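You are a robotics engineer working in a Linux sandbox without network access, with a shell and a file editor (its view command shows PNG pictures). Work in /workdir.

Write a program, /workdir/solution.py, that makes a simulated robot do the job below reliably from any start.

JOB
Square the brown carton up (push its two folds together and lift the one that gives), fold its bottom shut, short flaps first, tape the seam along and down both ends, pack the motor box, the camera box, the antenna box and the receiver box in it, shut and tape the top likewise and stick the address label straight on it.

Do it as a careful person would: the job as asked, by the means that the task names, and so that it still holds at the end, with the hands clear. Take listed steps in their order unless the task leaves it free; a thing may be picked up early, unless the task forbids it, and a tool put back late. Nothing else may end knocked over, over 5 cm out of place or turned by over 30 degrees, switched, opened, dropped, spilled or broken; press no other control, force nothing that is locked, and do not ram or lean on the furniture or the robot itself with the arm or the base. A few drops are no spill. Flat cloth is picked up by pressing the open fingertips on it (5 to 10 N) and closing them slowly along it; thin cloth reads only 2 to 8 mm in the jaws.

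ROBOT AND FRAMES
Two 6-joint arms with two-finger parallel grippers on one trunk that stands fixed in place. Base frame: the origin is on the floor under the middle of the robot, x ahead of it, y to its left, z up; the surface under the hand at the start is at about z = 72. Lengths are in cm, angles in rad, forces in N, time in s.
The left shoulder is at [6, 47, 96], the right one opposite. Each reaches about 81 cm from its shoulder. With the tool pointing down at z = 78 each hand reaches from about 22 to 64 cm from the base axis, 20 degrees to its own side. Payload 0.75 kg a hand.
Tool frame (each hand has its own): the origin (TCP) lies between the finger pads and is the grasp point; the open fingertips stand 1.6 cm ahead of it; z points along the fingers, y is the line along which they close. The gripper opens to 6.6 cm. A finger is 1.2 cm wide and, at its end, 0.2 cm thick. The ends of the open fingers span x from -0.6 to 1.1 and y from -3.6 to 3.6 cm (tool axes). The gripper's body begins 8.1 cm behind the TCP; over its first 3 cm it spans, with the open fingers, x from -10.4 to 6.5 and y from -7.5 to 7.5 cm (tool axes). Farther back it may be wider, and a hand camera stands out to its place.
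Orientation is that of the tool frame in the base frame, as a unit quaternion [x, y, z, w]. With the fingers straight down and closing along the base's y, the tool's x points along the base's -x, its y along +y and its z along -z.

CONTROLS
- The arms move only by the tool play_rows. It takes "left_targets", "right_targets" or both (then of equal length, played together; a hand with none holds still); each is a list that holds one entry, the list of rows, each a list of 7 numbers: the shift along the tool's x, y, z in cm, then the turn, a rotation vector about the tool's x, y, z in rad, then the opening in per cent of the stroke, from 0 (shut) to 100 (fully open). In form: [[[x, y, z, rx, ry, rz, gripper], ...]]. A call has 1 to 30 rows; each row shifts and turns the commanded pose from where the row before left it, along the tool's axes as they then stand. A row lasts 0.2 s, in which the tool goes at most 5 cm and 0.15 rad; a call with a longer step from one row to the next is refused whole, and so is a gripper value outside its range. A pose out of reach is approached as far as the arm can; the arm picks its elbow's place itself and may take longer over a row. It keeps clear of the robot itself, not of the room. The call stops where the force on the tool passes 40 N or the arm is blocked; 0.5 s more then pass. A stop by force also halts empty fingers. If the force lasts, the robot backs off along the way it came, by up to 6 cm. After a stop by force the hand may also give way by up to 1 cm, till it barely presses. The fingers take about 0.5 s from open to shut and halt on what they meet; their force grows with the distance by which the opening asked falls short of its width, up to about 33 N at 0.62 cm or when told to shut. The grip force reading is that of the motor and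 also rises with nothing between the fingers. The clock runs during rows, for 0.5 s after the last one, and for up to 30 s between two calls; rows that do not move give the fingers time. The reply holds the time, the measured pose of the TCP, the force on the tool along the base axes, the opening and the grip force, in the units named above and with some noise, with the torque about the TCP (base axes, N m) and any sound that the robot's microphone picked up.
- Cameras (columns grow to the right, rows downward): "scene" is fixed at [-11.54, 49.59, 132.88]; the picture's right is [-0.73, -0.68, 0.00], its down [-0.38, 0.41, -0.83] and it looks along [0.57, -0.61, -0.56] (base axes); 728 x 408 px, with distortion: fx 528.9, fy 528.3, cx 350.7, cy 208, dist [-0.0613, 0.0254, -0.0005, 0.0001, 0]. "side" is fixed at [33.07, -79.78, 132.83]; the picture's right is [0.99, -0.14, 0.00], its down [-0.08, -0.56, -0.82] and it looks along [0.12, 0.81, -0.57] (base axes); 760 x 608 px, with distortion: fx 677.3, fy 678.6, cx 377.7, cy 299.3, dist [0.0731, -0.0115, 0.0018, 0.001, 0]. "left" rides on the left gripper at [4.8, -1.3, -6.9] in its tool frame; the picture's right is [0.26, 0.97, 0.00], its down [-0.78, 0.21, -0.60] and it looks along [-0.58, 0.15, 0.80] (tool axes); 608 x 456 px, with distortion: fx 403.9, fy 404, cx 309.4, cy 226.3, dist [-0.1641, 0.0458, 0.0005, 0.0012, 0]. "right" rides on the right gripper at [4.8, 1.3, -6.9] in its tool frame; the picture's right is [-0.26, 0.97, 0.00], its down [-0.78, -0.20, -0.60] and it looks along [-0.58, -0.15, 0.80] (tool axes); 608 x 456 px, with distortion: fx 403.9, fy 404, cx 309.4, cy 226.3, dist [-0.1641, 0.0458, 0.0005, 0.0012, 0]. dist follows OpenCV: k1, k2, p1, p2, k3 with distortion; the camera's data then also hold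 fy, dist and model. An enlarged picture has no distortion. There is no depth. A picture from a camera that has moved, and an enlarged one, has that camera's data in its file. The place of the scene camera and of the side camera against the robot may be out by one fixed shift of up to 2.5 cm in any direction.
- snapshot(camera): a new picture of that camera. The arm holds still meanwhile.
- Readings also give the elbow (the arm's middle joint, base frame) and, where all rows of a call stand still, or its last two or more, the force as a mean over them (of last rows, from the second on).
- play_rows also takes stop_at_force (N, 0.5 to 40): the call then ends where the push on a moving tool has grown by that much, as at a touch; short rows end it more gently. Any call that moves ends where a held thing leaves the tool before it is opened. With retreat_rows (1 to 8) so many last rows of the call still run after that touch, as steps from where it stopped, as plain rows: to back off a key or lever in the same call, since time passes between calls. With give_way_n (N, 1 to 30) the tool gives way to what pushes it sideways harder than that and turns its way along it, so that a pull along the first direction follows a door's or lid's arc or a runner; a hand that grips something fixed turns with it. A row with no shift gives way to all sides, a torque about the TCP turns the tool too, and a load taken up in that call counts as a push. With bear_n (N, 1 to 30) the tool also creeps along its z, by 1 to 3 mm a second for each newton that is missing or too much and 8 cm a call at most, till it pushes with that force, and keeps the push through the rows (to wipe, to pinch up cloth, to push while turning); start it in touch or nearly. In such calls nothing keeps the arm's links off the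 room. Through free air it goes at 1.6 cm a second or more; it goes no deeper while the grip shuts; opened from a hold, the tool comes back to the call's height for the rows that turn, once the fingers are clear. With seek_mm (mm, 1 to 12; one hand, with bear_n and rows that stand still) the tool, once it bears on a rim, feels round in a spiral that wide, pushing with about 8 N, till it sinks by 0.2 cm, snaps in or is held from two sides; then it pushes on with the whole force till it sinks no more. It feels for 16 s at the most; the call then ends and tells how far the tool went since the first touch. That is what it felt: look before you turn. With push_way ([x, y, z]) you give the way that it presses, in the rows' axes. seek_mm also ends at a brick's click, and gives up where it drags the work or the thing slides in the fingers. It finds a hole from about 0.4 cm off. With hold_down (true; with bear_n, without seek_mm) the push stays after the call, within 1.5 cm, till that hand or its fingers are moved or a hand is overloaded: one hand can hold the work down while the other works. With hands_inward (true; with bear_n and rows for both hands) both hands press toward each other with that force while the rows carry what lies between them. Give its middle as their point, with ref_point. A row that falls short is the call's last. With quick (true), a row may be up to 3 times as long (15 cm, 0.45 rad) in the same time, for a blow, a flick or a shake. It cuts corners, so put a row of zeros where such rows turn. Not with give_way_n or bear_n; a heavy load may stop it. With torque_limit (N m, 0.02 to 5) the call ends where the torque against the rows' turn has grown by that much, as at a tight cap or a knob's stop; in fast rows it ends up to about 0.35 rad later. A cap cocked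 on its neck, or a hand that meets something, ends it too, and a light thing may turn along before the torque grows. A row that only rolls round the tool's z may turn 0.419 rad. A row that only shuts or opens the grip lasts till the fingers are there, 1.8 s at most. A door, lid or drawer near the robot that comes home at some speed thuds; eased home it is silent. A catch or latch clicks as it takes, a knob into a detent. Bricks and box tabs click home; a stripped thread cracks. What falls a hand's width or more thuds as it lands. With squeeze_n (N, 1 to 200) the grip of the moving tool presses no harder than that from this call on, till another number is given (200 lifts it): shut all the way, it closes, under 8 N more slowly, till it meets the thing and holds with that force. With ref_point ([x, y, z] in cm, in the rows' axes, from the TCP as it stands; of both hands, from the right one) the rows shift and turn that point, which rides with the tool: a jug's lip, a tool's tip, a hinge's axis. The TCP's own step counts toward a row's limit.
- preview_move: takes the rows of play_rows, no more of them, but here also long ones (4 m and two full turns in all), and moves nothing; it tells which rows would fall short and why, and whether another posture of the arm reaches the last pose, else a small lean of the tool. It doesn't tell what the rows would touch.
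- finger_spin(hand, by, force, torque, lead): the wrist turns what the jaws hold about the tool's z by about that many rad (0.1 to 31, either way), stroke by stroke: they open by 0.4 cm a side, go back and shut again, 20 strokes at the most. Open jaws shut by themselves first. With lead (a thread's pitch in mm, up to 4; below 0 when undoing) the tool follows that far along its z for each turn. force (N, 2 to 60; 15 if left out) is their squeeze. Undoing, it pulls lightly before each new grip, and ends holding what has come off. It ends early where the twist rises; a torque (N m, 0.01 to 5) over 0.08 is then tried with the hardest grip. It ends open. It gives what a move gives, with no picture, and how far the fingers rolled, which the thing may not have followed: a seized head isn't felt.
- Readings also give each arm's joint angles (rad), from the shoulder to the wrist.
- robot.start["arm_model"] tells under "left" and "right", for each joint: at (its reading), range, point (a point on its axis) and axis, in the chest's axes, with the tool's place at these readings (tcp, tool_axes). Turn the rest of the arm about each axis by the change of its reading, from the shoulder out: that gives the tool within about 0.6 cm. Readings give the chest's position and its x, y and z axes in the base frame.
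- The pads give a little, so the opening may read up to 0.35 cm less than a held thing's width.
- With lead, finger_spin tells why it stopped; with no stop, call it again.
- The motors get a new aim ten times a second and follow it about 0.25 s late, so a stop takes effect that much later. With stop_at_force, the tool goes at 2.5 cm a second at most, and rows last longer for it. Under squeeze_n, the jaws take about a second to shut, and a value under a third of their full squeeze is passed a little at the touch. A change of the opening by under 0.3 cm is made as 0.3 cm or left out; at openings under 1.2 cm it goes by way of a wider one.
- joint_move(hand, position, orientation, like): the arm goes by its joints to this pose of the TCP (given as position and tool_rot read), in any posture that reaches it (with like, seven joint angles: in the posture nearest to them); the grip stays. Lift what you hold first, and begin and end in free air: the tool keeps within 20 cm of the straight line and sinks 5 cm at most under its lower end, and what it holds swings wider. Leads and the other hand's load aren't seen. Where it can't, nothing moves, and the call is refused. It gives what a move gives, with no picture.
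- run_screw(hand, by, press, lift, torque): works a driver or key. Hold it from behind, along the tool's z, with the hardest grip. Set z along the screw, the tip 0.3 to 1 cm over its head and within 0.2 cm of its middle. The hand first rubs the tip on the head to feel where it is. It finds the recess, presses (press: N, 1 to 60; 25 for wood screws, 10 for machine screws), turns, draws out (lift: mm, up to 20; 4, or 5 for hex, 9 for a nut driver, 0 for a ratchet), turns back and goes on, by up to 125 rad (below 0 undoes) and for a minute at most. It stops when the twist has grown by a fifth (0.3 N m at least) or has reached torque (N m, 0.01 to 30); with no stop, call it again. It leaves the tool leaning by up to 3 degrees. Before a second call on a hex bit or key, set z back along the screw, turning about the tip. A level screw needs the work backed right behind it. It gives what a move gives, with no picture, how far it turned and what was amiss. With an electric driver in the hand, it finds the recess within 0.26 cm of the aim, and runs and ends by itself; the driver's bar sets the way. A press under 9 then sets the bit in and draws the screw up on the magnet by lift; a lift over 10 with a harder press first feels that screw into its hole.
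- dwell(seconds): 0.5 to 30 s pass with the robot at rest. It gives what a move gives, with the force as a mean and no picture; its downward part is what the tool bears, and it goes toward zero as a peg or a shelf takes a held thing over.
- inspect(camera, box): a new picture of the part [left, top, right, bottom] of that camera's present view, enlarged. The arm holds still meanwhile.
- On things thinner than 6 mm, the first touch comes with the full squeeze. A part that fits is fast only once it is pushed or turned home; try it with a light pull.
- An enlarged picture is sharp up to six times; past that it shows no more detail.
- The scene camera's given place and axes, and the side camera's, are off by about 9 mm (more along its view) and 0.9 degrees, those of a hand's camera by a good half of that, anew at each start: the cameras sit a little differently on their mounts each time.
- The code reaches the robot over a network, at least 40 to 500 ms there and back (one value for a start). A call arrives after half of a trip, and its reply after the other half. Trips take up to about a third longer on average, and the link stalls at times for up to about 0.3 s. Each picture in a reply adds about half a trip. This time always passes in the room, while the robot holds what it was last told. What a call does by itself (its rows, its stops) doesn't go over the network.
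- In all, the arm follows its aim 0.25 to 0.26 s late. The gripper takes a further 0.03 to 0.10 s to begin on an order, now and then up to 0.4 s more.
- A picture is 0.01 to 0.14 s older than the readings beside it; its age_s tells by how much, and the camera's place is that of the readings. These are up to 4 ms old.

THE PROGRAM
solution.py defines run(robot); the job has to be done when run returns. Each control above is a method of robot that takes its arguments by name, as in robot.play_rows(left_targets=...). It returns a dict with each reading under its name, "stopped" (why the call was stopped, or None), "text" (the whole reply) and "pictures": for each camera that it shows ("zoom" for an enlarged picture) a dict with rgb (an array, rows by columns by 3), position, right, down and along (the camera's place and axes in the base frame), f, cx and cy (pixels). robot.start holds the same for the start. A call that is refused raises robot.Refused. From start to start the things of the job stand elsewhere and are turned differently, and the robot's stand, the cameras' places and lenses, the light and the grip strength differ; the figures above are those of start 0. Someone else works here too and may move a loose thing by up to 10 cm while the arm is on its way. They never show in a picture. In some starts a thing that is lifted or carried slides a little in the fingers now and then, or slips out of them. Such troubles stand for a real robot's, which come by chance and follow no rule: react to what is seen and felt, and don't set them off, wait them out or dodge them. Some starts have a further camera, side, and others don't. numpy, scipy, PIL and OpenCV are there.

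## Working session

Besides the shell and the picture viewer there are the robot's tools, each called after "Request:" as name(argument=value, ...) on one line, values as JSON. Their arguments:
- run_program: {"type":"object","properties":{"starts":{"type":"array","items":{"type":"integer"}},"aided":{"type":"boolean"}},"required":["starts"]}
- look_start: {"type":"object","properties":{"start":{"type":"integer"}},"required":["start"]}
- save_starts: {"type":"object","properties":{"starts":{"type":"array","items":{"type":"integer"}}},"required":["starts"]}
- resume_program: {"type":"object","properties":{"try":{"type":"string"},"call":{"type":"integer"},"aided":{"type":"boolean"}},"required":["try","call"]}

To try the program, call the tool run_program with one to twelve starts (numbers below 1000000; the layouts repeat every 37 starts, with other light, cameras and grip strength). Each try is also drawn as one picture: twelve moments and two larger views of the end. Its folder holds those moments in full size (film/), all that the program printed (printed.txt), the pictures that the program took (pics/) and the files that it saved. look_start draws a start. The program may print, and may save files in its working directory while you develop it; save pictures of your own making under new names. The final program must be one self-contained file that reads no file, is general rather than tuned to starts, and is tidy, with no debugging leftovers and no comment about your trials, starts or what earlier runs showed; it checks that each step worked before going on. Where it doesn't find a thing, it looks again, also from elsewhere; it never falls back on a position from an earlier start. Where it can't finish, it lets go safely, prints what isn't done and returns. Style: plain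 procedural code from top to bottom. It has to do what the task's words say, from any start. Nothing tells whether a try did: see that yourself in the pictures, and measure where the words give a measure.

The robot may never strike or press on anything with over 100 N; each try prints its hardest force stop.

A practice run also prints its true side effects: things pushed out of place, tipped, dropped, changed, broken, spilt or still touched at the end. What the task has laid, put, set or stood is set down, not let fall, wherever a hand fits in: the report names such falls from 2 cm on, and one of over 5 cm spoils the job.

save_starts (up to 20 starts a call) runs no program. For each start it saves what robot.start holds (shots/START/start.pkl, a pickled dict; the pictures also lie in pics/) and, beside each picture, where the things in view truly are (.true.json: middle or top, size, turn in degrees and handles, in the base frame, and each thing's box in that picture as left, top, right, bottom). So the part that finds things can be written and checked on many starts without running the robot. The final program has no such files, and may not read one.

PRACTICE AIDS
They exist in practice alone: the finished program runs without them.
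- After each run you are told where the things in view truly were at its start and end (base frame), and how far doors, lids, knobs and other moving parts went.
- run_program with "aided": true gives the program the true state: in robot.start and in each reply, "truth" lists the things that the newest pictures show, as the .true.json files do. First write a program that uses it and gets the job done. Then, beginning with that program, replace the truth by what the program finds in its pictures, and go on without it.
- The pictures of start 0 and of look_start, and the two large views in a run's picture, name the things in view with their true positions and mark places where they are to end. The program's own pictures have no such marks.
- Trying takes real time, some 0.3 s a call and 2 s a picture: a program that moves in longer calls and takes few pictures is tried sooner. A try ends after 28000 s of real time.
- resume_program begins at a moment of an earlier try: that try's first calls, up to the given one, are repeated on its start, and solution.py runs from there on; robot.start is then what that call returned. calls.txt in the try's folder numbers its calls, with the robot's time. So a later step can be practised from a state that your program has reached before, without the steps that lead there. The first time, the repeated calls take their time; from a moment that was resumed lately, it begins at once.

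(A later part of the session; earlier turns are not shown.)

```bash
cd /workdir && cat src/7_turn.py src/8_flaps.py
```

```text
# ---------------------------------------------------------------- turning the carton

def choose_bench():
    """The place of the table where the standing carton and both hands have the most room."""
    u, options = -Y, []
    swept = np.vstack([(15.5 * CIRCLE + Z * z) @ frame(u, Z).T + 17 * Z for z in (-11.6, -6, 0, 6, 11.6)] + [14 * CIRCLE + Z * z for z in (1, 7)])
    for foot in (vec(x, y, TABLE) for x in np.arange(37, 42) for y in range(-17, -7)):
        rooms = [clearance(hand, [clamp_pose(hand, foot + rise * Z, u, roll, 0, back) for back in (0, 2.5)], OPEN, ("carton",))
                 for hand in HANDS for rise, roll in ((12.6, 90), (9.1, 75), (9, 255))]
        options.append((min(gap(foot + swept, ("table", "carton")), *rooms, 2.2) - 0.1 * abs(foot[0] - 39.5) - 0.05 * abs(foot[1] + 10), foot))
    JOB["bench"] = max(options, key=lambda option: option[0])[1]


def clamp(point, yaw, roll, tilt, back=0.0, force=0.0):
    u = heading(yaw)
    return {hand: at(*clamp_pose(hand, point, u, roll, tilt, back), push=-SIDE[hand] * force * u) for hand in HANDS}


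def roll_carton(start, end, height, openings, force):
    """Clamp the carton between the hands, roll it over at a height and set it down; start and end are (point, yaw, roll, tilt)."""
    def part_way(k, z):
        point, *angles = (a + (b - a) * k for a, b in zip(start, end))
        return vec(*point[:2], z), *angles

    reach({hand: at(tip + 5 * Z, tool, openings[hand]) for hand, (tip, tool, _, _) in clamp(*start, 3).items()})
    move(clamp(*start, 2))
    settle(*HANDS)
    move(clamp(*start, 0.2), *[clamp(*start, 0.2, force)] * 3, speed=0.6)
    lifted = [clamp(*part_way(k, height), 0.2, force) for k in np.linspace(0, 1, int(abs(end[2] - start[2]) / 10) + 2)]
    move(*lifted, clamp(*part_way(1, end[0][2] + 1.2), 0.2, force), speed=1.5, swing=0.09)
    move(*[clamp(*end, 0.2, force)] * 2, *[clamp(*end, 0.2)] * 2, clamp(*end, 1.5), speed=0.6)
    move(clamp(*end, 3), clamp(end[0] + 5 * Z, *end[1:], 3.5))


def stand_up():
    """Stand the carton on the bench with its bottom flaps up."""
    middle, _ = carton_frame(JOB["carton"])
    bench = JOB["bench"]
    roll_carton((middle + 0.8 * Z, JOB["carton"]["yaw"], 0, 10), (bench + vec(0.8, 0, 12.6), -90, 90, 0), 89, dict(left=0, right=OPEN), 5)
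    set_carton(x=bench[0], y=bench[1], yaw=-90, lying=False, shear=90)


def corner_hold(hand, point, yaw, skew, tilt, back=0.0, force=0.0):
    """A hand astride one of two opposite upright edges; `yaw` is the seam's way to the left and `skew`, 1 or -1, picks the diagonal."""
    s, corner, bisector = SIDE[hand], turn(Z, yaw) @ vec(LENGTH, skew * BREADTH, 0) / 2, yaw + 45 * skew
    facing = (bisector + 95) / 2
    inward = s * heading(facing)
    tip = point - s * (corner - 2 * heading(2 * bisector - facing)) - (0.4 + back) * inward
    return at(tip, frame(inward * cos(tilt) - Z * sin(tilt), np.cross(Z, inward)), 4, s * force * unit(corner))


def twist_carton(by, force):
    """Slide the standing carton to the bench while turning it by as much of an angle as one hold allows."""
    middle, yaw, bench = carton_frame(JOB["carton"])[0], JOB["carton"]["yaw"], JOB["bench"]
    holds = []
    for skew in (1, -1):
        diagonal = 102 + wrap(yaw + 34.6 * skew - 102, 180)
        if 44 < diagonal < 160:
            holds.append((np.clip(by, 48 - diagonal, 158 - diagonal), diagonal - 34.6 * skew, skew))
    step, start, skew = min(holds, key=lambda hold: abs(by - hold[0]))
    shares = np.linspace(0, 1, 12)

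    def hold(hand, tilts, k, back=0.0, force=0.0, rise=0.0):
        point = middle + (3 + rise) * Z + k * (bench - middle) * (1, 1, 0)
        return corner_hold(hand, point, start + k * step, skew, np.interp(k, (0, 1), tilts), back, force)

    def merit(hand, tilts):
        poses = [hold(hand, tilts, *place)[:2] for place in [(0, 4, 0, 5), (0, 3), *zip(shares), (1, 3), (1, 4, 0, 5)]]
        if clearance(hand, poses, 4, ("carton",)) < 0.5:
            return -9
        return min(0.25, *[ease(hand, inverse(hand, *target)) for target in poses]) - 0.001 * abs(tilts[0] - tilts[1]) - 0.001 * tilts[0]

    tilts = {hand: max(itertools.product((30, 40, 50, 60), repeat=2), key=partial(merit, hand)) for hand in HANDS}

    def stage(*place):
        return {hand: hold(hand, tilts[hand], *place) for hand in HANDS}

    reach(stage(0, 4, 0, 5))
    move(stage(0, 2.5))
    settle(*HANDS, within=0.3)
    move(stage(0), *[stage(0, 0, force)] * 2, speed=0.7)
    move(*[stage(k, 0, force) for k in shares], stage(1), stage(1, 3), speed=1.4)
    move(stage(1, 4, 0, 5))
    set_carton(x=bench[0], y=bench[1], yaw=yaw + step)


def centre_carton(*free):
    """Look at the standing carton, and bring it to the bench with u to the right if it is not there; returns its middle and u."""
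    for _ in range(7):
        middle, u = locate_carton(*free)
        off = wrap(-90 - JOB["carton"]["yaw"] - 30) + 30
        bench, force = JOB["bench"], 9 if JOB["carton"]["under"] else 5
        if abs(off) < 7 and norm((middle - bench)[:2]) < 1.8:
            return middle, u
        if abs(off) > 14:
            twist_carton(off, force)
        else:
            hold = middle + 3.5 * Z
            roll_carton((hold, JOB["carton"]["yaw"], 0, 10), (vec(*bench[:2], hold[2]), -90, 0, 10), hold[2] + 1.5, dict(left=0, right=0), force)
            set_carton(x=bench[0], y=bench[1], yaw=-90)
    raise Trouble("the carton does not turn into place")


def swap_ends():
    """Name the carton's ends the other way round, so that centring it turns it half round."""
    carton = JOB["carton"]
    set_carton(yaw=carton["yaw"] - 180, **{flap: carton[other] for flap, other in zip(FLAPS, FLAPS[2:] + FLAPS[:2])})


def turn_over():
    """Turn the carton from its taped bottom up to its open top up."""
    middle, _ = centre_carton()
    bench = JOB["bench"]
    roll_carton((middle - 3.5 * Z, JOB["carton"]["yaw"], 75, 0), (bench + 9 * Z, -90, 255, 0), 92, dict(left=OPEN, right=OPEN), 7)
    set_carton(x=bench[0], y=bench[1], yaw=-90, **{**UNFOLDED, "under": 90})


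# ---------------------------------------------------------------- the flaps

def flap_axes(outward, angle):
    """The way along a flap from its hinge and the normal of its outer face."""
    return Z * cos(angle) - outward * sin(angle), outward * cos(angle) + Z * sin(angle)


def spring(stiffness, angle, lever):
    """The force with which a flap that is folded for the first time pushes back."""
    return stiffness * np.radians(0.425 * abs(angle) + 5.4) / lever


def short_flap_stage(middle, u, angle, off=0.0, rise=0.0):
    """Each hand's inner finger on a short flap; past the level, the outer finger closes on the wall and pinches the fold."""
    v, stage = np.cross(Z, u), {}
    opening = OPEN if angle <= 90 else np.clip(4.8 * sin(angle) - 0.3 * cos(angle) + np.interp(angle, (100, 125), (1.6, 0.3)), 1.2, OPEN)
    force = spring(50, angle, 4.8) if angle > -5 and not off else 0
    for hand in HANDS:
        along, normal = flap_axes(SIDE[hand] * u, angle)
        tip = middle + SIDE[hand] * (11.2 + opening / 2) * u + 3.5 * v + (5.25 + rise) * Z + 4.8 * along + (0.3 + off) * normal
        stage[hand] = at(tip, frame(v * sin(25) - Z * cos(25), -u), opening, -force * (normal if angle < 90 else Z * sin(angle)))
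    return stage


def fold_short_flaps():
    """Fold both short flaps right in, so that they spring back to about level."""
    middle, u = centre_carton(*FLAPS)
    stage = partial(short_flap_stage, middle, u)
    reach(stage(-20, 2, 2))
    move(stage(-20, 1))
    settle(*HANDS)
    move(*[stage(angle) for angle in range(-17, 169, 5)], *[{hand: at(*target[:2], 0, NONE) for hand, target in stage(175).items()}] * 4)
    move(*[{hand: at(opening=4.6, push=NONE) for hand in HANDS}] * 3)
    move(stage(100, 1), stage(60, 3), stage(60, 3, 8), speed=1.5)
    set_carton(left=95, right=95)


def long_flap_point(top, outward, angle, off=0.0):
    """Where a fingertip bears on a long flap, and the force that folds it there; `top` is a point of the seam."""
    along, normal = flap_axes(outward, angle)
    lever = np.interp(angle, (55, 90), (5.8, 4.8))
    start = min(JOB["carton"]["far" if outward[0] > 0 else "near"], 0)
    moment = np.interp(angle, (start - 5, start / 2 + 10, 90), (0, 22, 33)) * (off <= 0)
    if angle < 0:
        return top + (7.95 + off) * outward + LONG_FLAP * along - 1.8 * Z, -moment / (LONG_FLAP * cos(angle) - 1) * outward
    return top + 7.65 * outward + lever * along + (0.3 + off) * normal, -moment / lever * normal


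def far_flap_target(top, u, angle, off=0.0):
    """The right hand's shut fingertips on the far flap; they end nearly upright, so that they grip the card."""
    v, lean = np.cross(Z, u), np.interp(angle, (40, 90), (26, 12))
    tip, push = long_flap_point(top, v, angle, off)
    return at(tip, frame(-u * sin(lean) - 0.1 * v - Z * cos(lean), -u), 0, push)


def near_flap_target(top, u, angle, opening, aside=0.0, push=NONE):
    """The left hand astride the near flap; `aside` is how far the middle of the hand stands toward the seam."""
    v = np.cross(Z, u)
    return at(long_flap_point(top, -v, angle, -0.3)[0] + aside * v, frame(u - Z, -v), opening, push)


def lift_off(hand, by):
    tip = aim(hand)[0]
    move({hand: at(tip + 0.5 * Z, push=NONE)}, {hand: at(tip + by)}, speed=2)


def fold_long_flaps(top, u):
    """Fold each long flap down while the other hand holds the carton against the push; they spring back about half way."""
    v, near, far = np.cross(Z, u), JOB["carton"]["near"], min(JOB["carton"]["far"], 0) - 5
    left, right = top - 3 * u, top + u
    hold, start = near_flap_target(left, u, near, OPEN), far_flap_target(right, u, far, 2)
    reach({"left": at(*above(*hold[:2], 8), OPEN), "right": at(*above(start[0] + 3 * Z, start[1], 4), 0)})
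    move({"left": hold, "right": start}, speed=1.5)
    settle(*HANDS, within=0.3); log(); angles()
    targets = [(k, far_flap_target(right, u, far * k)) for k in np.linspace(1, 0, 11)]
    move(*[{"right": target, "left": near_flap_target(left, u, near * k, OPEN * max(0, 1.25 * k - 0.25), 0, -target[3])} for k, target in targets]); log(); angles()
    targets = [far_flap_target(right, u, angle) for angle in range(0, 91, 5)]
    for i in range(0,19,5): move(*[{"right": target, "left": at(push=-(target[3] @ v) * v)} for target in targets[i:i+5]]); log(); angles()
    move({"right": at(push=-14 * Z)}, *[{"left": near_flap_target(left, u, 0, OPEN * k, 3 * k)} for k in (0.3, 0.6, 1)]); log(); angles()
    pushes = [(angle, long_flap_point(left, -v, angle)[1]) for angle in range(0, 91, 5)]
    for i in range(0,19,5): move(*[{"left": near_flap_target(left - u, u, angle, OPEN, 3.1 + 0.2 * sin(angle), push), "right": at(push=-14 * Z - 0.8 * (push @ v) * v)}
           for angle, push in pushes[i:i+5]], speed=2); log(); angles()
    move({"left": at(push=-15 * Z)})
    lift_off("right", 8 * Z + 5 * u)
    lift_off("left", 8 * Z)
    set_carton(near=50, far=50)


def hold_flaps(top, u):
    """Press both long flaps down near the left end, with one of the left hand's fingers on each."""
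    tool, point = frame(u - Z, -np.cross(Z, u)), top - 8 * u
    reach({"left": at(point + 9 * Z, tool, OPEN)})
    go("left", point + 5 * Z)
    settle("left")
    move({"left": at(point + 3 * Z, push=-3 * Z)}, *[{"left": at(point + 0.2 * Z, opening=5, push=-16 * Z)}] * 2, speed=0.7)
    set_carton(near=90, far=90)
    if not -1.3 < (pose("left")[0] - top)[2] < 1.2:
        raise Trouble("the long flaps do not lie flat")
```

Request:
resume_program(try="094_start0", call=479, aided=true)

```text
start 0: the program ran to its end; ended at 824 s after 36 calls; force stops 1, the hardest at 40 N; side effects: ct carton front top is still touched; ct carton back top is still touched; picture: runs/095_start0/film.png
truly, at the start (base frame, cm): brown carton middle [44.3, -10.8, 72.2], turned -108.0 degrees; motor box middle [37.4, 23.9, 74.0], turned 157.0 degrees; brown carton inside top [40.1, -9.4, 79.8], turned -108.0 degrees; camera box middle [31.3, 6.9, 73.8], turned 117.0 degrees; antenna box middle [46.6, 22.0, 73.4], turned -79.0 degrees; receiver box middle [41.0, 9.2, 73.2], turned 88.0 degrees; address label middle [56.1, 13.2, 79.5], turned -66.0 degrees; label feeder middle [59.6, 14.8, 75.7], turned -66.0 degrees; brown carton left bottom flap middle [37.3, -4.9, 72.8], turned to 0.0 degrees (shut 90.0, open 0.0); brown carton back bottom flap middle [31.3, -22.4, 73.1], turned to 0.0 degrees (shut 90.0, open 0.0); brown carton front bottom flap middle [35.9, -8.1, 72.2], turned to 0.0 degrees (shut 90.0, open 0.0); brown carton back wall middle [39.8, -25.1, 73.1], turned to 178.0 degrees (shut 90.0, open 0.0); brown carton right bottom flap middle [30.6, -25.8, 72.4], turned to -0.0 degrees (shut 90.0, open 0.0); brown carton left wall middle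 [45.4, -7.5, 72.8], turned to 2.0 degrees (shut 90.0, open 0.0); brown carton right wall middle [38.7, -28.4, 72.4], turned to 2.0 degrees (shut 90.0, open 0.0); brown carton back top flap middle [48.2, -27.8, 73.1], turned to 0.0 degrees (shut 90.0, open 0.0)
truly, at the end (base frame, cm): brown carton middle [27.1, -11.0, 77.2], turned 81.0 degrees; motor box middle [31.1, -16.0, 74.7], turned 169.0 degrees; camera box middle [38.1, -16.2, 74.5], turned -102.0 degrees; antenna box middle [32.0, -6.9, 74.1], turned 74.0 degrees; receiver box middle [37.9, -9.4, 73.9], turned -102.0 degrees; address label middle [56.1, 13.2, 79.5], turned -66.0 degrees; brown carton back top flap middle [41.6, -13.5, 86.1], turned to 10.6 degrees (shut 90.0, open 0.0); brown carton front top flap middle [28.2, -11.2, 86.0], turned to 16.5 degrees (shut 90.0, open 0.0); brown carton back wall middle [42.3, -13.6, 77.2], turned to 89.5 degrees (shut 90.0, open 0.0); brown carton right top flap middle [35.8, -5.0, 82.4], turned to 82.6 degrees (shut 90.0, open 0.0); brown carton left top flap middle [33.6, -19.7, 82.7], turned to 78.5 degrees (shut 90.0, open 0.0); brown carton back bottom flap middle [38.5, -13.0, 72.2], turned to 90.1 degrees (shut 90.0, open 0.0); brown carton right wall middle [36.5, -1.3, 77.2], turned to 90.5 degrees (shut 90.0, open 0.0); brown carton left wall middle [32.9, -23.3, 77.2], turned to 90.5 degrees (shut 90.0, open 0.0); brown carton left bottom flap middle [33.6, -19.6, 72.6], turned to 89.8 degrees (shut 90.0, open 0.0); brown carton right bottom flap middle [35.8, -5.0, 72.6], turned to 89.8 degrees (shut 90.0, open 0.0)
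truly, parts that move: brown carton left bottom flap turns from 90 (shut) to 0 (open) degrees: 0 at the start, 0 to 96.7 on the way, 89.8 at the end; brown carton back bottom flap turns from 90 (shut) to 0 (open) degrees: 0 at the start, 0 to 90.8 on the way, 90.1 at the end; brown carton front bottom flap turns from 90 (shut) to 0 (open) degrees: 0 at the start, 0 to 90.6 on the way, 90.2 at the end; brown carton back wall turns from 90 (shut) to 0 (open) degrees: 178 at the start, 89.5 to 178 on the way, 89.5 at the end; brown carton right bottom flap turns from 90 (shut) to 0 (open) degrees: -0 at the start, -0 to 100.7 on the way, 89.8 at the end; brown carton left wall turns from 90 (shut) to 0 (open) degrees: 2 at the start, 2 to 90.5 on the way, 90.5 at the end; brown carton right wall turns from 90 (shut) to 0 (open) degrees: 2 at the start, 2 to 90.5 on the way, 90.5 at the end; brown carton back top flap turns from 90 (shut) to 0 (open) degrees: 0 at the start, -81.7 to 16.6 on the way, 10.6 at the end
] err=[ 1.7 -1.3  0.5]
   carton [28.9, -10.1, 77.2] 87.0 86 Bt=16.4 Ft=7.7 Lt=76.8 Rt=83.2
   M [ 34.91 -11.2   77.2 ] yaw -96 tilt 90 l uvz=[-3.7 -7.1 11.5] err=[-1.8 -0.5 -0.1] r uvz=[-0.5  7.7  8.3] err=[ 2.1 -1.5  0.4]
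   carton [27.3, -10.4, 77.2] 84.0 90 Bt=16.6 Ft=7 Lt=77 Rt=83.4
   M [ 34.62 -11.17  77.2 ] yaw -95 tilt 90 l uvz=[-3.7 -6.9 11.4] err=[-2.  -0.6 -0.2] r uvz=[-0.2  8.4  6.4] err=[ 2.3 -1.7  0.3]
   carton [27.0, -10.5, 77.2] 85.0 90 Bt=16.6 Ft=7.2 Lt=77.1 Rt=83.5
   M [ 33.29 -11.43  77.3 ] yaw -97 tilt 90 l uvz=[-3.9 -3.8 11.3] err=[-3.  -0.9 -0.2] r uvz=[-1.1  8.6  5.2] err=[ 1.4 -1.4 -0.8]
   carton [25.7, -10.5, 77.3] 83.0 90 Bt=11.4 Ft=8.2 Lt=76.6 Rt=82.6
   M [ 33.81 -11.06  77.2 ] yaw -101 tilt 90 l uvz=[-4.1 -3.2 11.2] err=[-3.7 -1.3 -0. ] r uvz=[-0.9  8.6  5.2] err=[ 1.7 -1.9 -0.9]
   carton [26.3, -9.6, 77.2] 79.0 90 Bt=11.9 Ft=14.4 Lt=77.3 Rt=82.6
   M [ 34.43 -12.03  77.2 ] yaw -100 tilt 90 l uvz=[-4.1 -2.9 11.2] err=[-5.  -2.5  1.3] r uvz=[-0.9  8.7  5.2] err=[ 2.5 -2.7 -0.9]
   carton [26.9, -10.7, 77.2] 80.0 90 Bt=11.1 Ft=17.3 Lt=78 Rt=82.6
      823.8 STOP stopped in row 4 (left hand): the force on the tool passed its limit at 40 N (the readings are from after the stop); the commanded pose is now the measured one
Traceback (most recent call last):
  File "solution.py", line 1799, in run
    try: main(robot)
         ~~~~^^^^^^^
  File "solution.py", line 1852, in main
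    middle,u=centre_carton(*FLAPS); top=middle+5.5*Z; fold_long_flaps(top,u); spy(); angles(); checkpoint('creased2')
                                                      ~~~~~~~~~~~~~~~^^^^^^^
  File "solution.py", line 1526, in fold_long_flaps
    for i in range(0,19,5): move(*[{"left": near_flap_target(left - u, u, angle, OPEN, 3.1 + 0.2 * sin(angle), push), "right": at(push=-14 * Z - 0.8 * (push @ v) * v)}
                            ~~~~^^^^^^^^^^^^^^^^^^^^^^^^^^^^^^^^^^^^^^^^^^^^^^^^^^^^^^^^^^^^^^^^^^^^^^^^^^^^^^^^^^^^^^^^^^^^^^^^^^^^^^^^^^^^^^^^^^^^^^^^^^^^^^^^^^^^^^^
  File "solution.py", line 413, in move
    play(tracks)
    ~~~~^^^^^^^^
  File "solution.py", line 375, in play
    raise Trouble(reply["stopped"])
<run_path>.Trouble: stopped in row 4 (left hand): the force on the tool passed its limit at 40 N (the readings are from after the stop); the commanded pose is now the measured one
END t 823.8 calls 515 real 153
```

```bash
cd /workdir && cat runs/095_start0/printed.txt | cut -c1-220 | head -60; ls runs/095_start0; cat dev/harness.py
```

```text
     771.5 carton  x 37.7 y -9.1 yaw -88.2 N-32 R0 F-38 L0 err [-0.1  0.6  0.3] yaw 0.8 q=0.95 cpu 0.7
   carton [30.3, -10.0, 77.2] 92.0 90 Bt=-44.7 Ft=-37 Lt=76.5 Rt=82.6
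    motor box [ 4.2 -3.2 72.7] yaw 90 tilt 0 ;    camera box [ 3.1  3.7 72.7] yaw -1 tilt 7 ;    antenna box [-5.  -3.4 72.7] yaw -5 tilt 0 ;    receiver box [-3.5  3.  72.7] yaw -1 tilt 6 ;
CHECKPOINT shorts2 call 490 t=791.6 real=129
     796.2 carton  x 37.8 y -9.0 yaw -88.1 N-32 R95 F-38 L95 err [-0.2  0.7  0.3] yaw -0.1 q=0.90 cpu 0.9
   M [37.95 -9.73 77.2 ] yaw -88 tilt 90 l uvz=[ -3.9 -11.8  10.4] err=[ 0.   0.2 -0. ] r uvz=[ 0.3 15.   9.5] err=[ 0.1  0.1 -0.1]
   carton [30.3, -10.0, 77.2] 92.0 90 Bt=-44.7 Ft=-37 Lt=76.5 Rt=82.6
   M [37.95 -9.57 77.2 ] yaw -89 tilt 90 l uvz=[-3.7 -7.7 11.6] err=[ 0.1  0.3 -0. ] r uvz=[-0.1  7.3 11.7] err=[-0.5  0.4  0.1]
   carton [30.3, -9.7, 77.2] 91.0 90 Bt=12.5 Ft=0.8 Lt=76.5 Rt=82.5
   M [37.65 -9.8  77.2 ] yaw -90 tilt 89 l uvz=[-3.7 -7.7 11.6] err=[-0.1  0.2  0. ] r uvz=[ 0.5  6.6 11.7] err=[ 0.5 -0.5  0.4]
   carton [30.0, -9.8, 77.2] 90.0 89 Bt=16 Ft=3.7 Lt=76.5 Rt=82.9
   M [ 36.54 -10.5   77.2 ] yaw -93 tilt 86 l uvz=[-3.7 -7.6 11.5] err=[-0.9 -0.1 -0.1] r uvz=[ 0.3  6.7 10.6] err=[ 1.7 -1.3  0.5]
   carton [28.9, -10.1, 77.2] 87.0 86 Bt=16.4 Ft=7.7 Lt=76.8 Rt=83.2
   M [ 34.91 -11.2   77.2 ] yaw -96 tilt 90 l uvz=[-3.7 -7.1 11.5] err=[-1.8 -0.5 -0.1] r uvz=[-0.5  7.7  8.3] err=[ 2.1 -1.5  0.4]
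   carton [27.3, -10.4, 77.2] 84.0 90 Bt=16.6 Ft=7 Lt=77 Rt=83.4
   M [ 34.62 -11.17  77.2 ] yaw -95 tilt 90 l uvz=[-3.7 -6.9 11.4] err=[-2.  -0.6 -0.2] r uvz=[-0.2  8.4  6.4] err=[ 2.3 -1.7  0.3]
   carton [27.0, -10.5, 77.2] 85.0 90 Bt=16.6 Ft=7.2 Lt=77.1 Rt=83.5
   M [ 33.29 -11.43  77.3 ] yaw -97 tilt 90 l uvz=[-3.9 -3.8 11.3] err=[-3.  -0.9 -0.2] r uvz=[-1.1  8.6  5.2] err=[ 1.4 -1.4 -0.8]
   carton [25.7, -10.5, 77.3] 83.0 90 Bt=11.4 Ft=8.2 Lt=76.6 Rt=82.6
   M [ 33.81 -11.06  77.2 ] yaw -101 tilt 90 l uvz=[-4.1 -3.2 11.2] err=[-3.7 -1.3 -0. ] r uvz=[-0.9  8.6  5.2] err=[ 1.7 -1.9 -0.9]
   carton [26.3, -9.6, 77.2] 79.0 90 Bt=11.9 Ft=14.4 Lt=77.3 Rt=82.6
   M [ 34.43 -12.03  77.2 ] yaw -100 tilt 90 l uvz=[-4.1 -2.9 11.2] err=[-5.  -2.5  1.3] r uvz=[-0.9  8.7  5.2] err=[ 2.5 -2.7 -0.9]
   carton [26.9, -10.7, 77.2] 80.0 90 Bt=11.1 Ft=17.3 Lt=78 Rt=82.6
      823.8 STOP stopped in row 4 (left hand): the force on the tool passed its limit at 40 N (the readings are from after the stop); the commanded pose is now the measured one
Traceback (most recent call last):
  File "solution.py", line 1799, in run
    try: main(robot)
         ~~~~^^^^^^^
  File "solution.py", line 1852, in main
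    middle,u=centre_carton(*FLAPS); top=middle+5.5*Z; fold_long_flaps(top,u); spy(); angles(); checkpoint('creased2')
                                                      ~~~~~~~~~~~~~~~^^^^^^^
  File "solution.py", line 1526, in fold_long_flaps
    for i in range(0,19,5): move(*[{"left": near_flap_target(left - u, u, angle, OPEN, 3.1 + 0.2 * sin(angle), push), "right": at(push=-14 * Z - 0.8 * (push @ v) * v)}
                            ~~~~^^^^^^^^^^^^^^^^^^^^^^^^^^^^^^^^^^^^^^^^^^^^^^^^^^^^^^^^^^^^^^^^^^^^^^^^^^^^^^^^^^^^^^^^^^^^^^^^^^^^^^^^^^^^^^^^^^^^^^^^^^^^^^^^^^^^^^^
  File "solution.py", line 413, in move
    play(tracks)
    ~~~~^^^^^^^^
  File "solution.py", line 375, in play
    raise Trouble(reply["stopped"])
<run_path>.Trouble: stopped in row 4 (left hand): the force on the tool passed its limit at 40 N (the readings are from after the stop); the commanded pose is now the measured one
END t 823.8 calls 515 real 153
calls.txt
ck_shorts2.pkl
film
film.png
pics
printed.txt
solution.py
view_0481.pkl
view_0482.pkl
view_0492.pkl
view_0493.pkl


# ================= development harness
import pickle, time, traceback
np.set_printoptions(precision=2,suppress=True,linewidth=200)
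DEV=dict(T={},n=0,views=[],fresh={},t0=time.time())
def _note(r):
    DEV['fresh']={t['name']:t for t in r.get('truth') or []}
    for n,t in DEV['fresh'].items(): DEV['T'][n]=dict(t,at=r.get('time_s',LINK.get('reply',{}).get('time_s',0)))
class Spy:
    def __init__(s,robot): s.robot=robot; s.start=robot.start; s.Refused=robot.Refused; _note(robot.start)
    def __getattr__(s,name):
        f=getattr(s.robot,name)
        def g(**k):
            DEV['n']+=1; r=f(**k); _note(r)
            for l in r.get('text','').split('\n'):
                if l.startswith('heard'): print('     ',r.get('time_s'),l[:90])
            if r.get('stopped'): print('     ',r['time_s'],'STOP',r['stopped'])
            return r
        return g
_picture=picture
def picture(hand):
    v=_picture(hand)
    d={k:x for k,x in v.items() if k in('hand','lens','read','eye','axes','arms')}
    d.update(jpg=cv2.imencode('.png',v['rgb'])[1],hid=np.packbits(v['hidden']),truth=dict(DEV['T']),fresh=list(DEV['fresh']),t=LINK['reply']['time_s'],n=DEV['n'],
             q={h:read_joints(h) for h in HANDS},w={h:width(h) for h in HANDS},ARM={h:dict(ARM[h]) for h in HANDS},WORLD=dict(WORLD),tag=DEV.get('tag'),job={k:x for k,x in JOB.items()})
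    pickle.dump(d,open('view_%04d.pkl'%DEV['n'],'wb'))
    return v
def checkpoint(name):
    pickle.dump(dict(ARM=ARM,WORLD=WORLD,JOB=JOB,reply={k:v for k,v in LINK['reply'].items() if k!='pictures'},n=DEV['n'],T=DEV['T']),open(f'ck_{name}.pkl','wb'))
    print(f'CHECKPOINT {name} call {DEV["n"]} t={LINK["reply"]["time_s"]} real={time.time()-DEV["t0"]:.0f}')
def restore(robot,path):
    c=pickle.load(open('/workdir/runs/'+path,'rb')); ARM.update(c['ARM']); WORLD.update(c['WORLD']); JOB.update(c['JOB']); DEV.update(n=c['n'],T=c['T'])
    LINK.update(robot=Spy(robot),reply=c['reply'],heard=[]); k=JOB.get('carton',{})
    d=max(norm(np.subtract(robot.start[h+'_position'],c['reply'][h+'_position'])) for h in HANDS)
    if d>1: raise SystemExit('REPLAY DIVERGED %.1f'%d)
    if 'short' in k: k.update(left=k['short'],right=k.pop('short'),near=k['long'],far=k.pop('long'))
def show(tag,*hs):
    r=LINK['reply']
    for h in hs or HANDS:
        p=pose(h)[0]; print(f"   {tag} t={r['time_s']} {h[0]} p={p.round(1)} p-aim={p-aim(h)[0]} lag={(lag(h)*1000).round().astype(int)} F={np.round(r[h+'_contact_force'])} w={width(h)}")
def spy(cam='scene'):
    LINK['robot'].snapshot(camera=cam)
def angles():
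    T=DEV['T']; ab={'left':'L','right':'R','front':'F','back':'B','bottom':'b','top':'t','wall':'W','flap':''}; now=LINK['reply']['time_s']
    c=T.get('brown carton',{})
    print('   carton',c.get('centre'),c.get('yaw'),c.get('tilt'),' '.join(''.join(ab[w] for w in n.split()[2:])+('=%g' if t['at']>=now-0.5 else '~%g')%t['now'] for n,t in sorted(T.items()) if 'now' in t and n.startswith('brown') and ('top' if JOB['carton']['under'] else 'bottom') in n))
def now(): return LINK['reply']['time_s']
def _watch(fn,key,truth,period,off=lambda t:0,dyaw=0):
    f=globals()[fn]
    def g(*a):
        t0=time.process_time(); ok=f(*a); k=key or a[0]; t=DEV['T'].get(truth or k)
        if not ok: print('    ',now(),fn,k,'NOT FOUND q=%.2f'%DEV.get('q',9))
        elif t: print('    ',now(),k,'err',(JOB[k][0]-t['centre']-off(t))[:2].round(1),'yaw %.1f'%wrap(JOB[k][1]-t['yaw']-dyaw,90 if k=='motor box' else period),'q=%.2f'%DEV.get('q',9),'cpu %.1f'%(time.process_time()-t0),'' if (truth or k) in DEV['fresh'] else '(old)')
        return ok
    globals()[fn]=g
_fit=fit
def fit(*a,**k):
    r=_fit(*a,**k); DEV['q']=r[1]; return r
_watch('find_box',None,None,180); _watch('find_flat_carton','flat carton','brown carton',360,lambda t:7.6*heading(t['yaw']))
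_watch('find_label','label','address label',360,dyaw=90); _watch('find_gun','gun','red tape gun',360)
_fc=find_carton
def find_carton(*a):
    t0=time.process_time(); ok=_fc(*a); c=JOB['carton']; t=DEV['T'].get('brown carton'); m,ax=carton_frame(c); e=''
    if t and 'brown carton' in DEV['fresh']:
        fronts=[m+sg*(BREADTH/2-0.18)*(ax@heading(c['shear'])) for sg in(1,-1)]; e=min((f-t['centre'] for f in fronts),key=norm).round(1); e=f"err {e} yaw {wrap(c['yaw']-t['yaw'],180):.1f}"
    print('    ',now(),'carton','' if ok else 'NOT FOUND',' '.join('%s %.1f'%(k,c[k]) for k in('x','y','yaw')),*('%s%.0f'%(k[0].upper(),c[k]) for k in a[0]),e,'q=%.2f cpu %.1f'%(DEV['q'],time.process_time()-t0)); return ok
def run(robot):
    try: main(robot)
    except Exception: traceback.print_exc(file=__import__('sys').stdout)
    print('END t',LINK['reply']['time_s'],'calls',DEV['n'],'real %.0f'%(time.time()-DEV['t0']))
if __import__('os').getcwd()=='/tmp/mock':
    def locate(name,find,hands,point,far,line=None):
        postures={hand: ARM[hand]["q"] if hand in hands or busy(hand) else REST for hand in HANDS}
        for hand in hands:
            q,eye=viewpoint(hand,point,far,postures[OTHER[hand]],[],line)
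            if q is None: print('MOCK: no viewpoint',name,hand)
            else: postures[hand]=q
        travel({hand: (q, OPEN) for hand, q in postures.items() if not busy(hand)})
        if name=='carton' and JOB.get('carton',{}).get('shear',0)>80: set_carton(shear=90)
        return []
    def settle(*a,**k): pass
    def learn(hand): pass
    def spy(cam=0): pass
    def angles(): pass
    def check_hold(*a): pass
def true_carton():
    t=DEV['T']['brown carton']; c=JOB['carton']; m,ax=carton_frame(c); yaw=c['yaw']+wrap(t['yaw']-c['yaw'],180); u=heading(yaw); v=np.cross(Z,u)
    return min((np.array(t['centre'])+sg*7.65*v for sg in(1,-1)),key=lambda p:norm(p-m)),u,v
def see(tag):
    spy(); t=DEV['T']['red tape gun']; c=np.array(t['centre']); d=c-t['handles'][0]; M,u,v=true_carton(); tip,tool=pose('right')
    if 'hung' in JOB and ARM['right']['load'] is not None:
        w=-tool[:,0]; w=unit(w*(1,1,0)); e=np.cross(w,Z); lean=np.degrees(np.arctan2(-d@e,-d[2]))-10.6; P=c+turn(w,lean)@(-14.4*Z+5.05*e)+w*(d@w)*14.4/9.4
        r=P-M-5.5*Z; print('  %s t=%s roller uvz'%(tag,now()),vec(r@u,r@v,r[2]).round(1),'lean %.0f'%lean,'in tool',((P-tip)@tool).round(1),'model',ARM['right']['point'].round(1),'swivel %.1f'%np.degrees(np.arcsin(d@w/9.4)),'F',np.round(LINK['reply']['right_contact_force']),'w',width('right'),'M',M.round(1),'%.0f'%bearing(u),'' if 'red tape gun' in DEV['fresh'] else 'OLD')
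    else: print('  ',tag,'gun',t['centre'],t['yaw'],t.get('tilt'))
def tapes():
    for n,t in DEV['T'].items():
        if 'tape' in n and n!='red tape gun': print('   TAPE',{k:x for k,x in t.items() if k!='box'})
if __import__('os').getcwd()=='/tmp/mock':
    def find_gun(*a): return True
    def find_box(*a): return True
    def find_label(*a): return True
    def picture(h): return None
    def measure_gun(): note_gun(-9,0)
    def check_gun(): pass
    def see(t): pass
    def pose(hand): return aim(hand)
def log():
    if __import__('os').getcwd()=='/tmp/mock': return
    spy(); M,u,v=true_carton(); print('   M',M,'yaw %.0f'%bearing(u),'tilt',DEV['T']['brown carton']['tilt'],*[f"{h[0]} uvz={((pose(h)[0]-M)@np.column_stack([u,v,Z])).round(1)} err={(pose(h)[0]-aim(h)[0]).round(1)}" for h in HANDS])
def gunlog(tag):
    if __import__('os').getcwd()=='/tmp/mock': return
    spy(); t=DEV['T']['red tape gun']; tip,tool=pose('right'); print('  ',tag,'handle in tool',((np.array(t['handles'][0])-tip)@tool).round(1),'centre',((np.array(t['centre'])-tip)@tool).round(1),'c',t['centre'],'yaw',t['yaw'],'tilt',t.get('tilt'),'w',width('right'),'err',(tip-aim('right')[0]).round(1),'F',np.round(LINK['reply']['right_contact_force']),'' if 'red tape gun' in DEV['fresh'] else 'OLD')
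def boxes():
    if __import__('os').getcwd()=='/tmp/mock': return
    M,u,v=true_carton()
    for n in BOXES:
        t=DEV['T'][n]; print('   ',n,((np.array(t['centre'])-M)@np.column_stack([u,v,Z])+(0,0,M[2]-BOXES[n][1][2]/2)).round(1),'yaw %.0f'%wrap(t['yaw']-bearing(u),180),'tilt',t.get('tilt'),'' if n in DEV['fresh'] else 'OLD',end=';')
    print()
```

View /workdir/runs/095_start0/film.png

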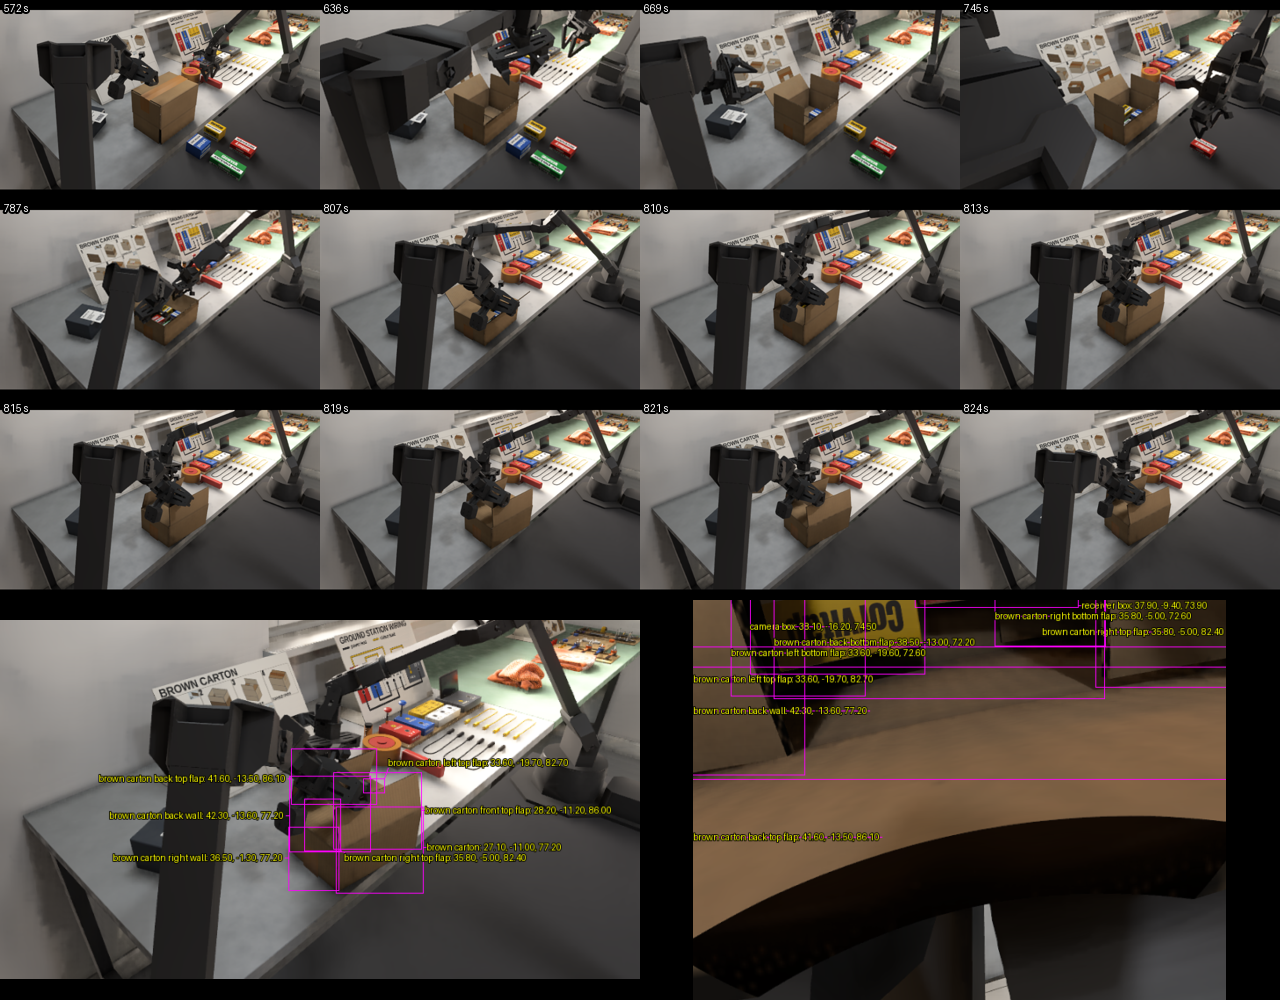

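```bash
cd /workdir && cat src/3_things.py src/9a_pack.py; cat runs/094_start0/printed.txt | grep -n "box \[" | tail -3
```

```text
# ---------------------------------------------------------------- the things

BOXES = {"motor box": ("blue box", (5.2, 5.2, 4.0)), "camera box": ("yellow box", (5.6, 4.4, 3.6)),
         "antenna box": ("green box", (9.2, 3.8, 2.8)), "receiver box": ("red box", (6.6, 4.4, 2.4))}
LENGTH, BREADTH, HEIGHT, CARD = 22.74, 15.66, 10.1, 0.36
SHORT_FLAP, LONG_FLAP = 6.84, 7.6
FLAPS = ("near", "right", "far", "left")
UNFOLDED = dict.fromkeys((*FLAPS, "under"), 0)
LABEL_HEIGHT, GUN_HEIGHT = 79.5, 74.9
CIRCLE = np.array([heading(angle) for angle in range(0, 360, 20)])


def placed(x, y, z, yaw, parts):
    """Blocks given as (middle, size) in a thing's own axes, put in the base frame."""
    axes = turn(Z, yaw)
    return [block(vec(x, y, z) + axes @ middle, axes, size) for middle, size in parts]


def find_box(name, views, middle, radius):
    """Look for a box within a radius of a point on the surface that it stands on."""
    colour, size = BOXES[name]

    def parts(x, y, yaw):
        return placed(x, y, middle[2], yaw, [(Z * size[2] / 2, size)])

    guess = spot(views, middle[2] + size[2] - 0.5, [(colour, 0, 0, *size[:2], 1), (colour, 0, 0, size[0] + 5, size[1] + 5, -1)],
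                 middle, radius, range(0, 180, 10))
    guesses = [guess + (0, 0, more) for more in (0, 45, 90, 135)]
    found, quality = fit(views, lambda *x: [(colour, [corners(part) for part in parts(*x)])], guesses, (0.6, 0.6, 10), 0.3)
    if quality < 0.2 or not in_view(views, parts(*found)):
        return False
    WORLD[name], JOB[name] = parts(*found), (vec(*found[:2], middle[2]), found[2])
    return True


def flat_carton(x, y, yaw):
    return placed(x, y, TABLE, yaw, [((0, 0, 0.45), (36.3, HEIGHT, 0.9)), ((-3.7, 0, 0.2), (28.9, HEIGHT + 2 * SHORT_FLAP, 0.4)),
                                     ((-7.4, 0, 0.2), (21.5, HEIGHT + 2 * LONG_FLAP, 0.4)),
                                     ((7.4, 0, 1.1), (21.5, HEIGHT + 2 * LONG_FLAP, 0.4))])


def find_flat_carton(views, middle, radius):
    guess = spot(views, TABLE + 0.7, [("brown", 0, 0, 36, 25, 1), ("brown", 0, 0, 42, 31, -0.5)], middle, radius, range(-160, -19, 5))
    found, quality = fit(views, lambda *x: [("brown", [corners(part) for part in flat_carton(*x)])], guess, (1, 1, 3))
    if quality < 0.75 or not in_view(views, flat_carton(*found)):
        return False
    WORLD["carton"], JOB["flat carton"] = flat_carton(*found), (vec(*found[:2], TABLE), found[2])
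    return True


def carton_frame(carton):
    """The middle of the carton and its axes: along the seam, across it, and toward the flaps that are worked on."""
    u, place = heading(carton["yaw"]), vec(carton["x"], carton["y"], TABLE)
    if carton["lying"]:
        return place + BREADTH / 2 * (cos(carton["shear"]) * u + sin(carton["shear"]) * Z), np.column_stack([u, Z, np.cross(u, Z)])
    return place + Z * (HEIGHT / 2 + (0.45 if carton["under"] else LONG_FLAP)), turn(Z, carton["yaw"])


def carton_faces(carton):
    """The walls and flaps as quadrangles; a flap's angle is 0 in line with its wall and 90 when shut."""
    slant = heading(carton["shear"]) * BREADTH / 2
    folds = [X * LENGTH / 2 * a + slant * b for a, b in ((-1, -1), (1, -1), (1, 1), (-1, 1), (-1, -1))]
    faces = []
    for a, b, depth, flap in zip(folds, folds[1:], (LONG_FLAP, SHORT_FLAP) * 2, FLAPS):
        along = unit(b - a)
        inward = vec(-along[1], along[0], 0)
        faces.append([a - Z * HEIGHT / 2, b - Z * HEIGHT / 2, b + Z * HEIGHT / 2, a + Z * HEIGHT / 2])
        for way, angle in ((Z, carton[flap]), (-Z, carton["under"])):
            hinge = way * (HEIGHT / 2 + 0.4 * max(sin(angle), 0))
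            rim = hinge + depth * (way * cos(angle) + inward * sin(angle))
            faces.append([a + 0.5 * along + hinge, b - 0.5 * along + hinge, b - 0.5 * along + rim, a + 0.5 * along + rim])
    middle, axes = carton_frame(carton)
    return middle + np.array(faces) @ axes.T


def set_carton(**changes):
    """Note what is known of the carton, and keep the arms clear of it."""
    carton = JOB["carton"] = {**JOB.get("carton", {}), **changes}
    axes = turn(Z, carton["yaw"])
    local = carton_faces(carton).reshape(-1, 3) @ axes
    WORLD["carton"] = [block(axes @ (local.min(0) + local.max(0)) / 2, axes, np.ptp(local, axis=0))]


def find_carton(free, views, radius):
    """Fit the squared carton's place, and the angles named in `free`, to the pictures."""
    names = [name for name in ("x", "y", "yaw", *free) if name not in FLAPS]
    carton, steps = dict(JOB["carton"]), (1.5, 1.5, 5, 12)[:len(names)]

    def model(*values, **changes):
        faces = carton_faces({**carton, **dict(zip(names, values)), **changes})
        return [("carton", [*faces, faces[::3].reshape(-1, 3)])]

    guess = vec(*[carton[name] for name in names])
    around = [guess + np.pad((*heading(way)[:2] * radius * 0.6, yaw), (0, len(names) - 3)) for way in (0, 90, 180, 270) for yaw in (-30, 30)]
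    for guesses in (guess, around):
        found, quality = fit(views, model, guesses, steps)
        flaps = [flap for flap in FLAPS if flap in free]
        for flap in flaps * 2:
            expected = JOB["carton"][flap]
            carton[flap] = max(expected + np.arange(-180, 181, 6), key=lambda angle: -1e9 if not -95 < angle < 100 else
                               agreement(views, model(*found, **{flap: angle}))[0] - 2 * abs(angle - expected))
            found, quality = fit(views, model, found, np.divide(steps, 2)) if flap == flaps[-1] else (found, quality)
        if quality > 0.85:
            set_carton(**{**carton, **dict(zip(names, found))})
            return in_view(views, WORLD["carton"])
    return False


def find_label(views, middle, radius):
    """Look for the label on its feeder; its yaw points toward the feeder."""
    def parts(x, y, yaw):
        return placed(x, y, LABEL_HEIGHT, yaw, [((0, 0, 0), (9, 6, 0.05)), ((4.15, 0, -3.75), (10.9, 11.7, 7.5))])

    patches = [("white", 1.5, 0, 6, 6, 1.5), ("dark", 7.2, 0, 5, 11.5, 1), ("dark", 2, 4.5, 6, 2.6, 0.5), ("dark", 2, -4.5, 6, 2.6, 0.5)]
    guess = spot(views, LABEL_HEIGHT, patches, middle, radius, range(-50, 51, 5))
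    found, quality = fit(views, lambda *x: [(colour, [corners(part)]) for colour, part in zip(("white", "dark"), parts(*x))],
                         guess, (0.6, 0.6, 4))
    if quality < 0.45 or not in_view(views, parts(*found)[:1]):
        return False
    WORLD["label"], WORLD["feeder"] = parts(*found)[:1], placed(*found[:2], LABEL_HEIGHT, found[2], [((3.8, 0, -3.75), (12, 11.8, 7.5))])
    JOB["label"] = vec(*found[:2], LABEL_HEIGHT), found[2]
    return True


def gun_layers(origin, axes):
    """The tape gun's coloured parts, seen from the side of its red hub; its x runs from the handle to the roller."""
    def drum(radius, low, high):
        return origin + np.vstack([vec(3.85, 1, z) + radius * CIRCLE for z in (low, high)]) @ axes.T

    handle = corners(block(origin + axes @ vec(-8.55, -1.6, 0), axes, (12.6, 2.1, 3.4)))
    return [("red", [drum(3.55, 2.4, 2.5), handle]), ("orange", [drum(5.4, -2.4, 2.4)])]


def gun_parts(origin, axes):
    parts = [((-8.5, -1.6, 0), (12.8, 2.2, 3.6)), ((3.85, 1, 0), (10.7, 6, 5.8)), ((3.85, 1, 0), (6, 10.7, 5.8)), ((11.4, -3.2, 0), (8.6, 6.1, 5.8))]
    return [block(origin + axes @ middle, axes, size) for middle, size in parts]


def find_gun(views, middle, radius):
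    patches = [("red", 3.85, 1, 5, 5, 1), ("red", -8.5, -1.6, 12, 2, 1), ("orange", 3.85, 1, 11, 11, 1.5), ("red", -8.5, -1.6, 14, 7, -1)]
    guess = spot(views, TABLE + 5, patches, middle, radius, range(-60, 61, 5))
    (x, y, yaw), quality = fit(views, lambda x, y, yaw: gun_layers(vec(x, y, GUN_HEIGHT), turn(Z, yaw)), guess, (0.6, 0.6, 3), 0.2)
    parts = gun_parts(vec(x, y, GUN_HEIGHT), turn(Z, yaw))
    if quality < (0.4 if radius > 5 else 0.1) or not in_view(views, parts[:2]):
        return False
    WORLD["gun"], JOB["gun"] = parts, (vec(x, y, GUN_HEIGHT), yaw)
    return True


def find_leaflet(points):
    """The tall leaflet at the back, as a block behind the leaning plane that holds the most landmarks."""
    points = np.array([point for point in points if point[0] > 55 and abs(point[1] + 15) < 45 and gap(point[None]) > 1.8]).reshape(-1, 3)
    planes = []
    for yaw in range(-40, 41, 2):
        depths = points @ turn(Z, yaw) @ turn(Y, 20) @ X
        planes += [(np.sum(np.abs(depths - depth) < 0.6), yaw, depth) for depth in depths[::10]]
    count, yaw, depth = max(planes, default=(0, 0, 0))
    if count < 40:
        return block((80, -15, TABLE), np.eye(3), (36, 70, 56))
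    axes = turn(Z, yaw) @ turn(Y, 20)
    local = points @ axes
    left = np.percentile(local[np.abs(local[:, 0] - depth) < 0.6, 1], 95) + 3
    foot = (TABLE - depth * axes[2, 0]) / axes[2, 2]
    return block(axes @ vec(depth + 10, left - 23, foot + 13), axes, (20, 46, 32))




# ---------------------------------------------------------------- packing

PACKING = {"motor box": (3.7, -3.5), "camera box": (3.7, 3.4), "antenna box": (-4.7, -3.4), "receiver box": (-3.9, 2.6)}
FLOOR = TABLE + 0.8


def splay_point(top, outward, angle, off=0.0):
    """Where a fingertip bears on the inner face of a long flap that leans outward, and the force that bends it there."""
    along, normal = flap_axes(outward, -angle)
    lever = np.interp(angle, (40, 80), (5.6, 4.2))
    return top + 7.65 * outward + lever * along - (0.4 + off) * normal, np.interp(angle, (-5, 10, 90), (0, 23, 33)) / lever * normal * (not off)


def splay_long_flaps():
    """Bend both long flaps outward, so that a hand fits in between them."""
    middle, u = centre_carton(*FLAPS)
    v, top, near = np.cross(Z, u), middle + 5.3 * Z, JOB["carton"]["near"]

    def far_target(angle, off=0.0):
        tip, push = splay_point(top + 0.5 * u, v, angle, off)
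        lean = np.interp(angle, (20, 70), (26, 10))
        return at(tip, frame(-u * sin(lean) + 0.15 * v - Z * cos(lean), -u), 0, push)

    def near_target(angle):
        tip, push = splay_point(top - 1.5 * u, -v, angle)
        opening = np.interp(angle, (10, 45), (1, 3.4))
        return at(tip - (opening / 2 + 0.2) * v, frame(u - Z, -v), opening, push)

    left = top - 2.5 * u
    hold, start = near_flap_target(left, u, near, OPEN), far_target(0, 1.8)
    reach({"left": at(*above(*hold[:2], 8), OPEN), "right": at(*above(*start[:2], 6), 0)})
    move({"left": hold, "right": start}, speed=1.5)
    settle(*HANDS, within=0.3)
    move(*[{"left": near_flap_target(left, u, near * k, OPEN * k)} for k in (0.8, 0.6, 0.4, 0.2, 0, 0)])
    targets = [far_target(angle) for angle in range(-5, 81, 5)]
    move(*[{"right": target, "left": at(push=-(target[3] @ v) * v - 3 * Z)} for target in targets])
    press = (targets[-1][3] @ Z) * Z
    move(*[{"left": target, "right": at(push=press - 0.8 * (target[3] @ v) * v)} for target in map(near_target, range(5, 81, 5))])
    move({hand: at(aim(hand)[0] + 0.5 * Z, push=NONE) for hand in HANDS}, {hand: at(aim(hand)[0] + 8 * Z - 2 * SIDE[hand] * v) for hand in HANDS}, speed=1.5)
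    set_carton(near=-38, far=-38)


def pack_box(name):
    """Set a box down in its corner of the carton; the hand leans toward the middle, where there is room for it."""
    middle, u = centre_carton(*FLAPS)
    (along, across), size, v = PACKING[name], vec(*BOXES[name][1]), np.cross(Z, u)
    views = locate_box(name, ["right"])
    grasps = [(Z * max(size[2] - 1.8, 0.9) - (abs(along) - 2.75) * end * X, frame(-Z, -end * Y)) for end in (1, -1)]
    opening = min(size[1] + 2.2, OPEN)
    tip, tool = max(grasps, key=lambda grasp: min(1, clearance("right", [above(*box_pose(JOB[name], *grasp), rise) for rise in (0, 6)], opening, (name, "deck")))
                    - 0.1 * box_pose(JOB[name], *grasp)[1][0, 0])
    take_box(name, views, "right", tip, tool, opening)
    axes = turn(u, 12.5 * np.sign(across)) @ turn(Z, bearing(along * tool[0, 0] * u))
    foot = vec(*middle[:2], FLOOR + 0.11 * size[1]) + along * u + across * v
    tip, tool = foot + axes @ tip, axes @ tool
    reach({"right": at(tip + 21 * Z, tool)})
    go("right", tip + 12 * Z)
    settle("right")
    go("right", tip + 2 * Z, speed=1.5)
    go("right", tip - 0.2 * Z, speed=0.6)
    check_hold("right", name)
    ARM["right"]["load"] = None
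    grip("right", size[1] + 1)
    go("right", tip + 19 * Z, speed=2)
    JOB[name] = foot, None
25:    motor box [ 4.  -3.2 72.7] yaw -90 tilt 0 ;    camera box [ 3.1  3.8 72.7] yaw -1 tilt 7 ;    antenna box [-15.2 -33.6  83.3] yaw 88 tilt 0 ;    receiver box [ -5.6 -33.9  83.3] yaw 88 tilt 0 ;
34:    motor box [ 4.  -3.2 72.7] yaw -90 tilt 0 ;    camera box [ 3.1  3.8 72.7] yaw -1 tilt 7 ;    antenna box [-4.8 -2.8 72.7] yaw 0 tilt 0 ;    receiver box [ -5.6 -33.9  83.3] yaw 88 tilt 0 ;
43:    motor box [ 4.  -3.2 72.7] yaw -90 tilt 0 ;    camera box [ 3.1  3.8 72.7] yaw -1 tilt 7 ;    antenna box [-4.8 -3.6 72.7] yaw -6 tilt 0 ;    receiver box [-3.9  2.8 72.7] yaw -2 tilt 0 ;
```

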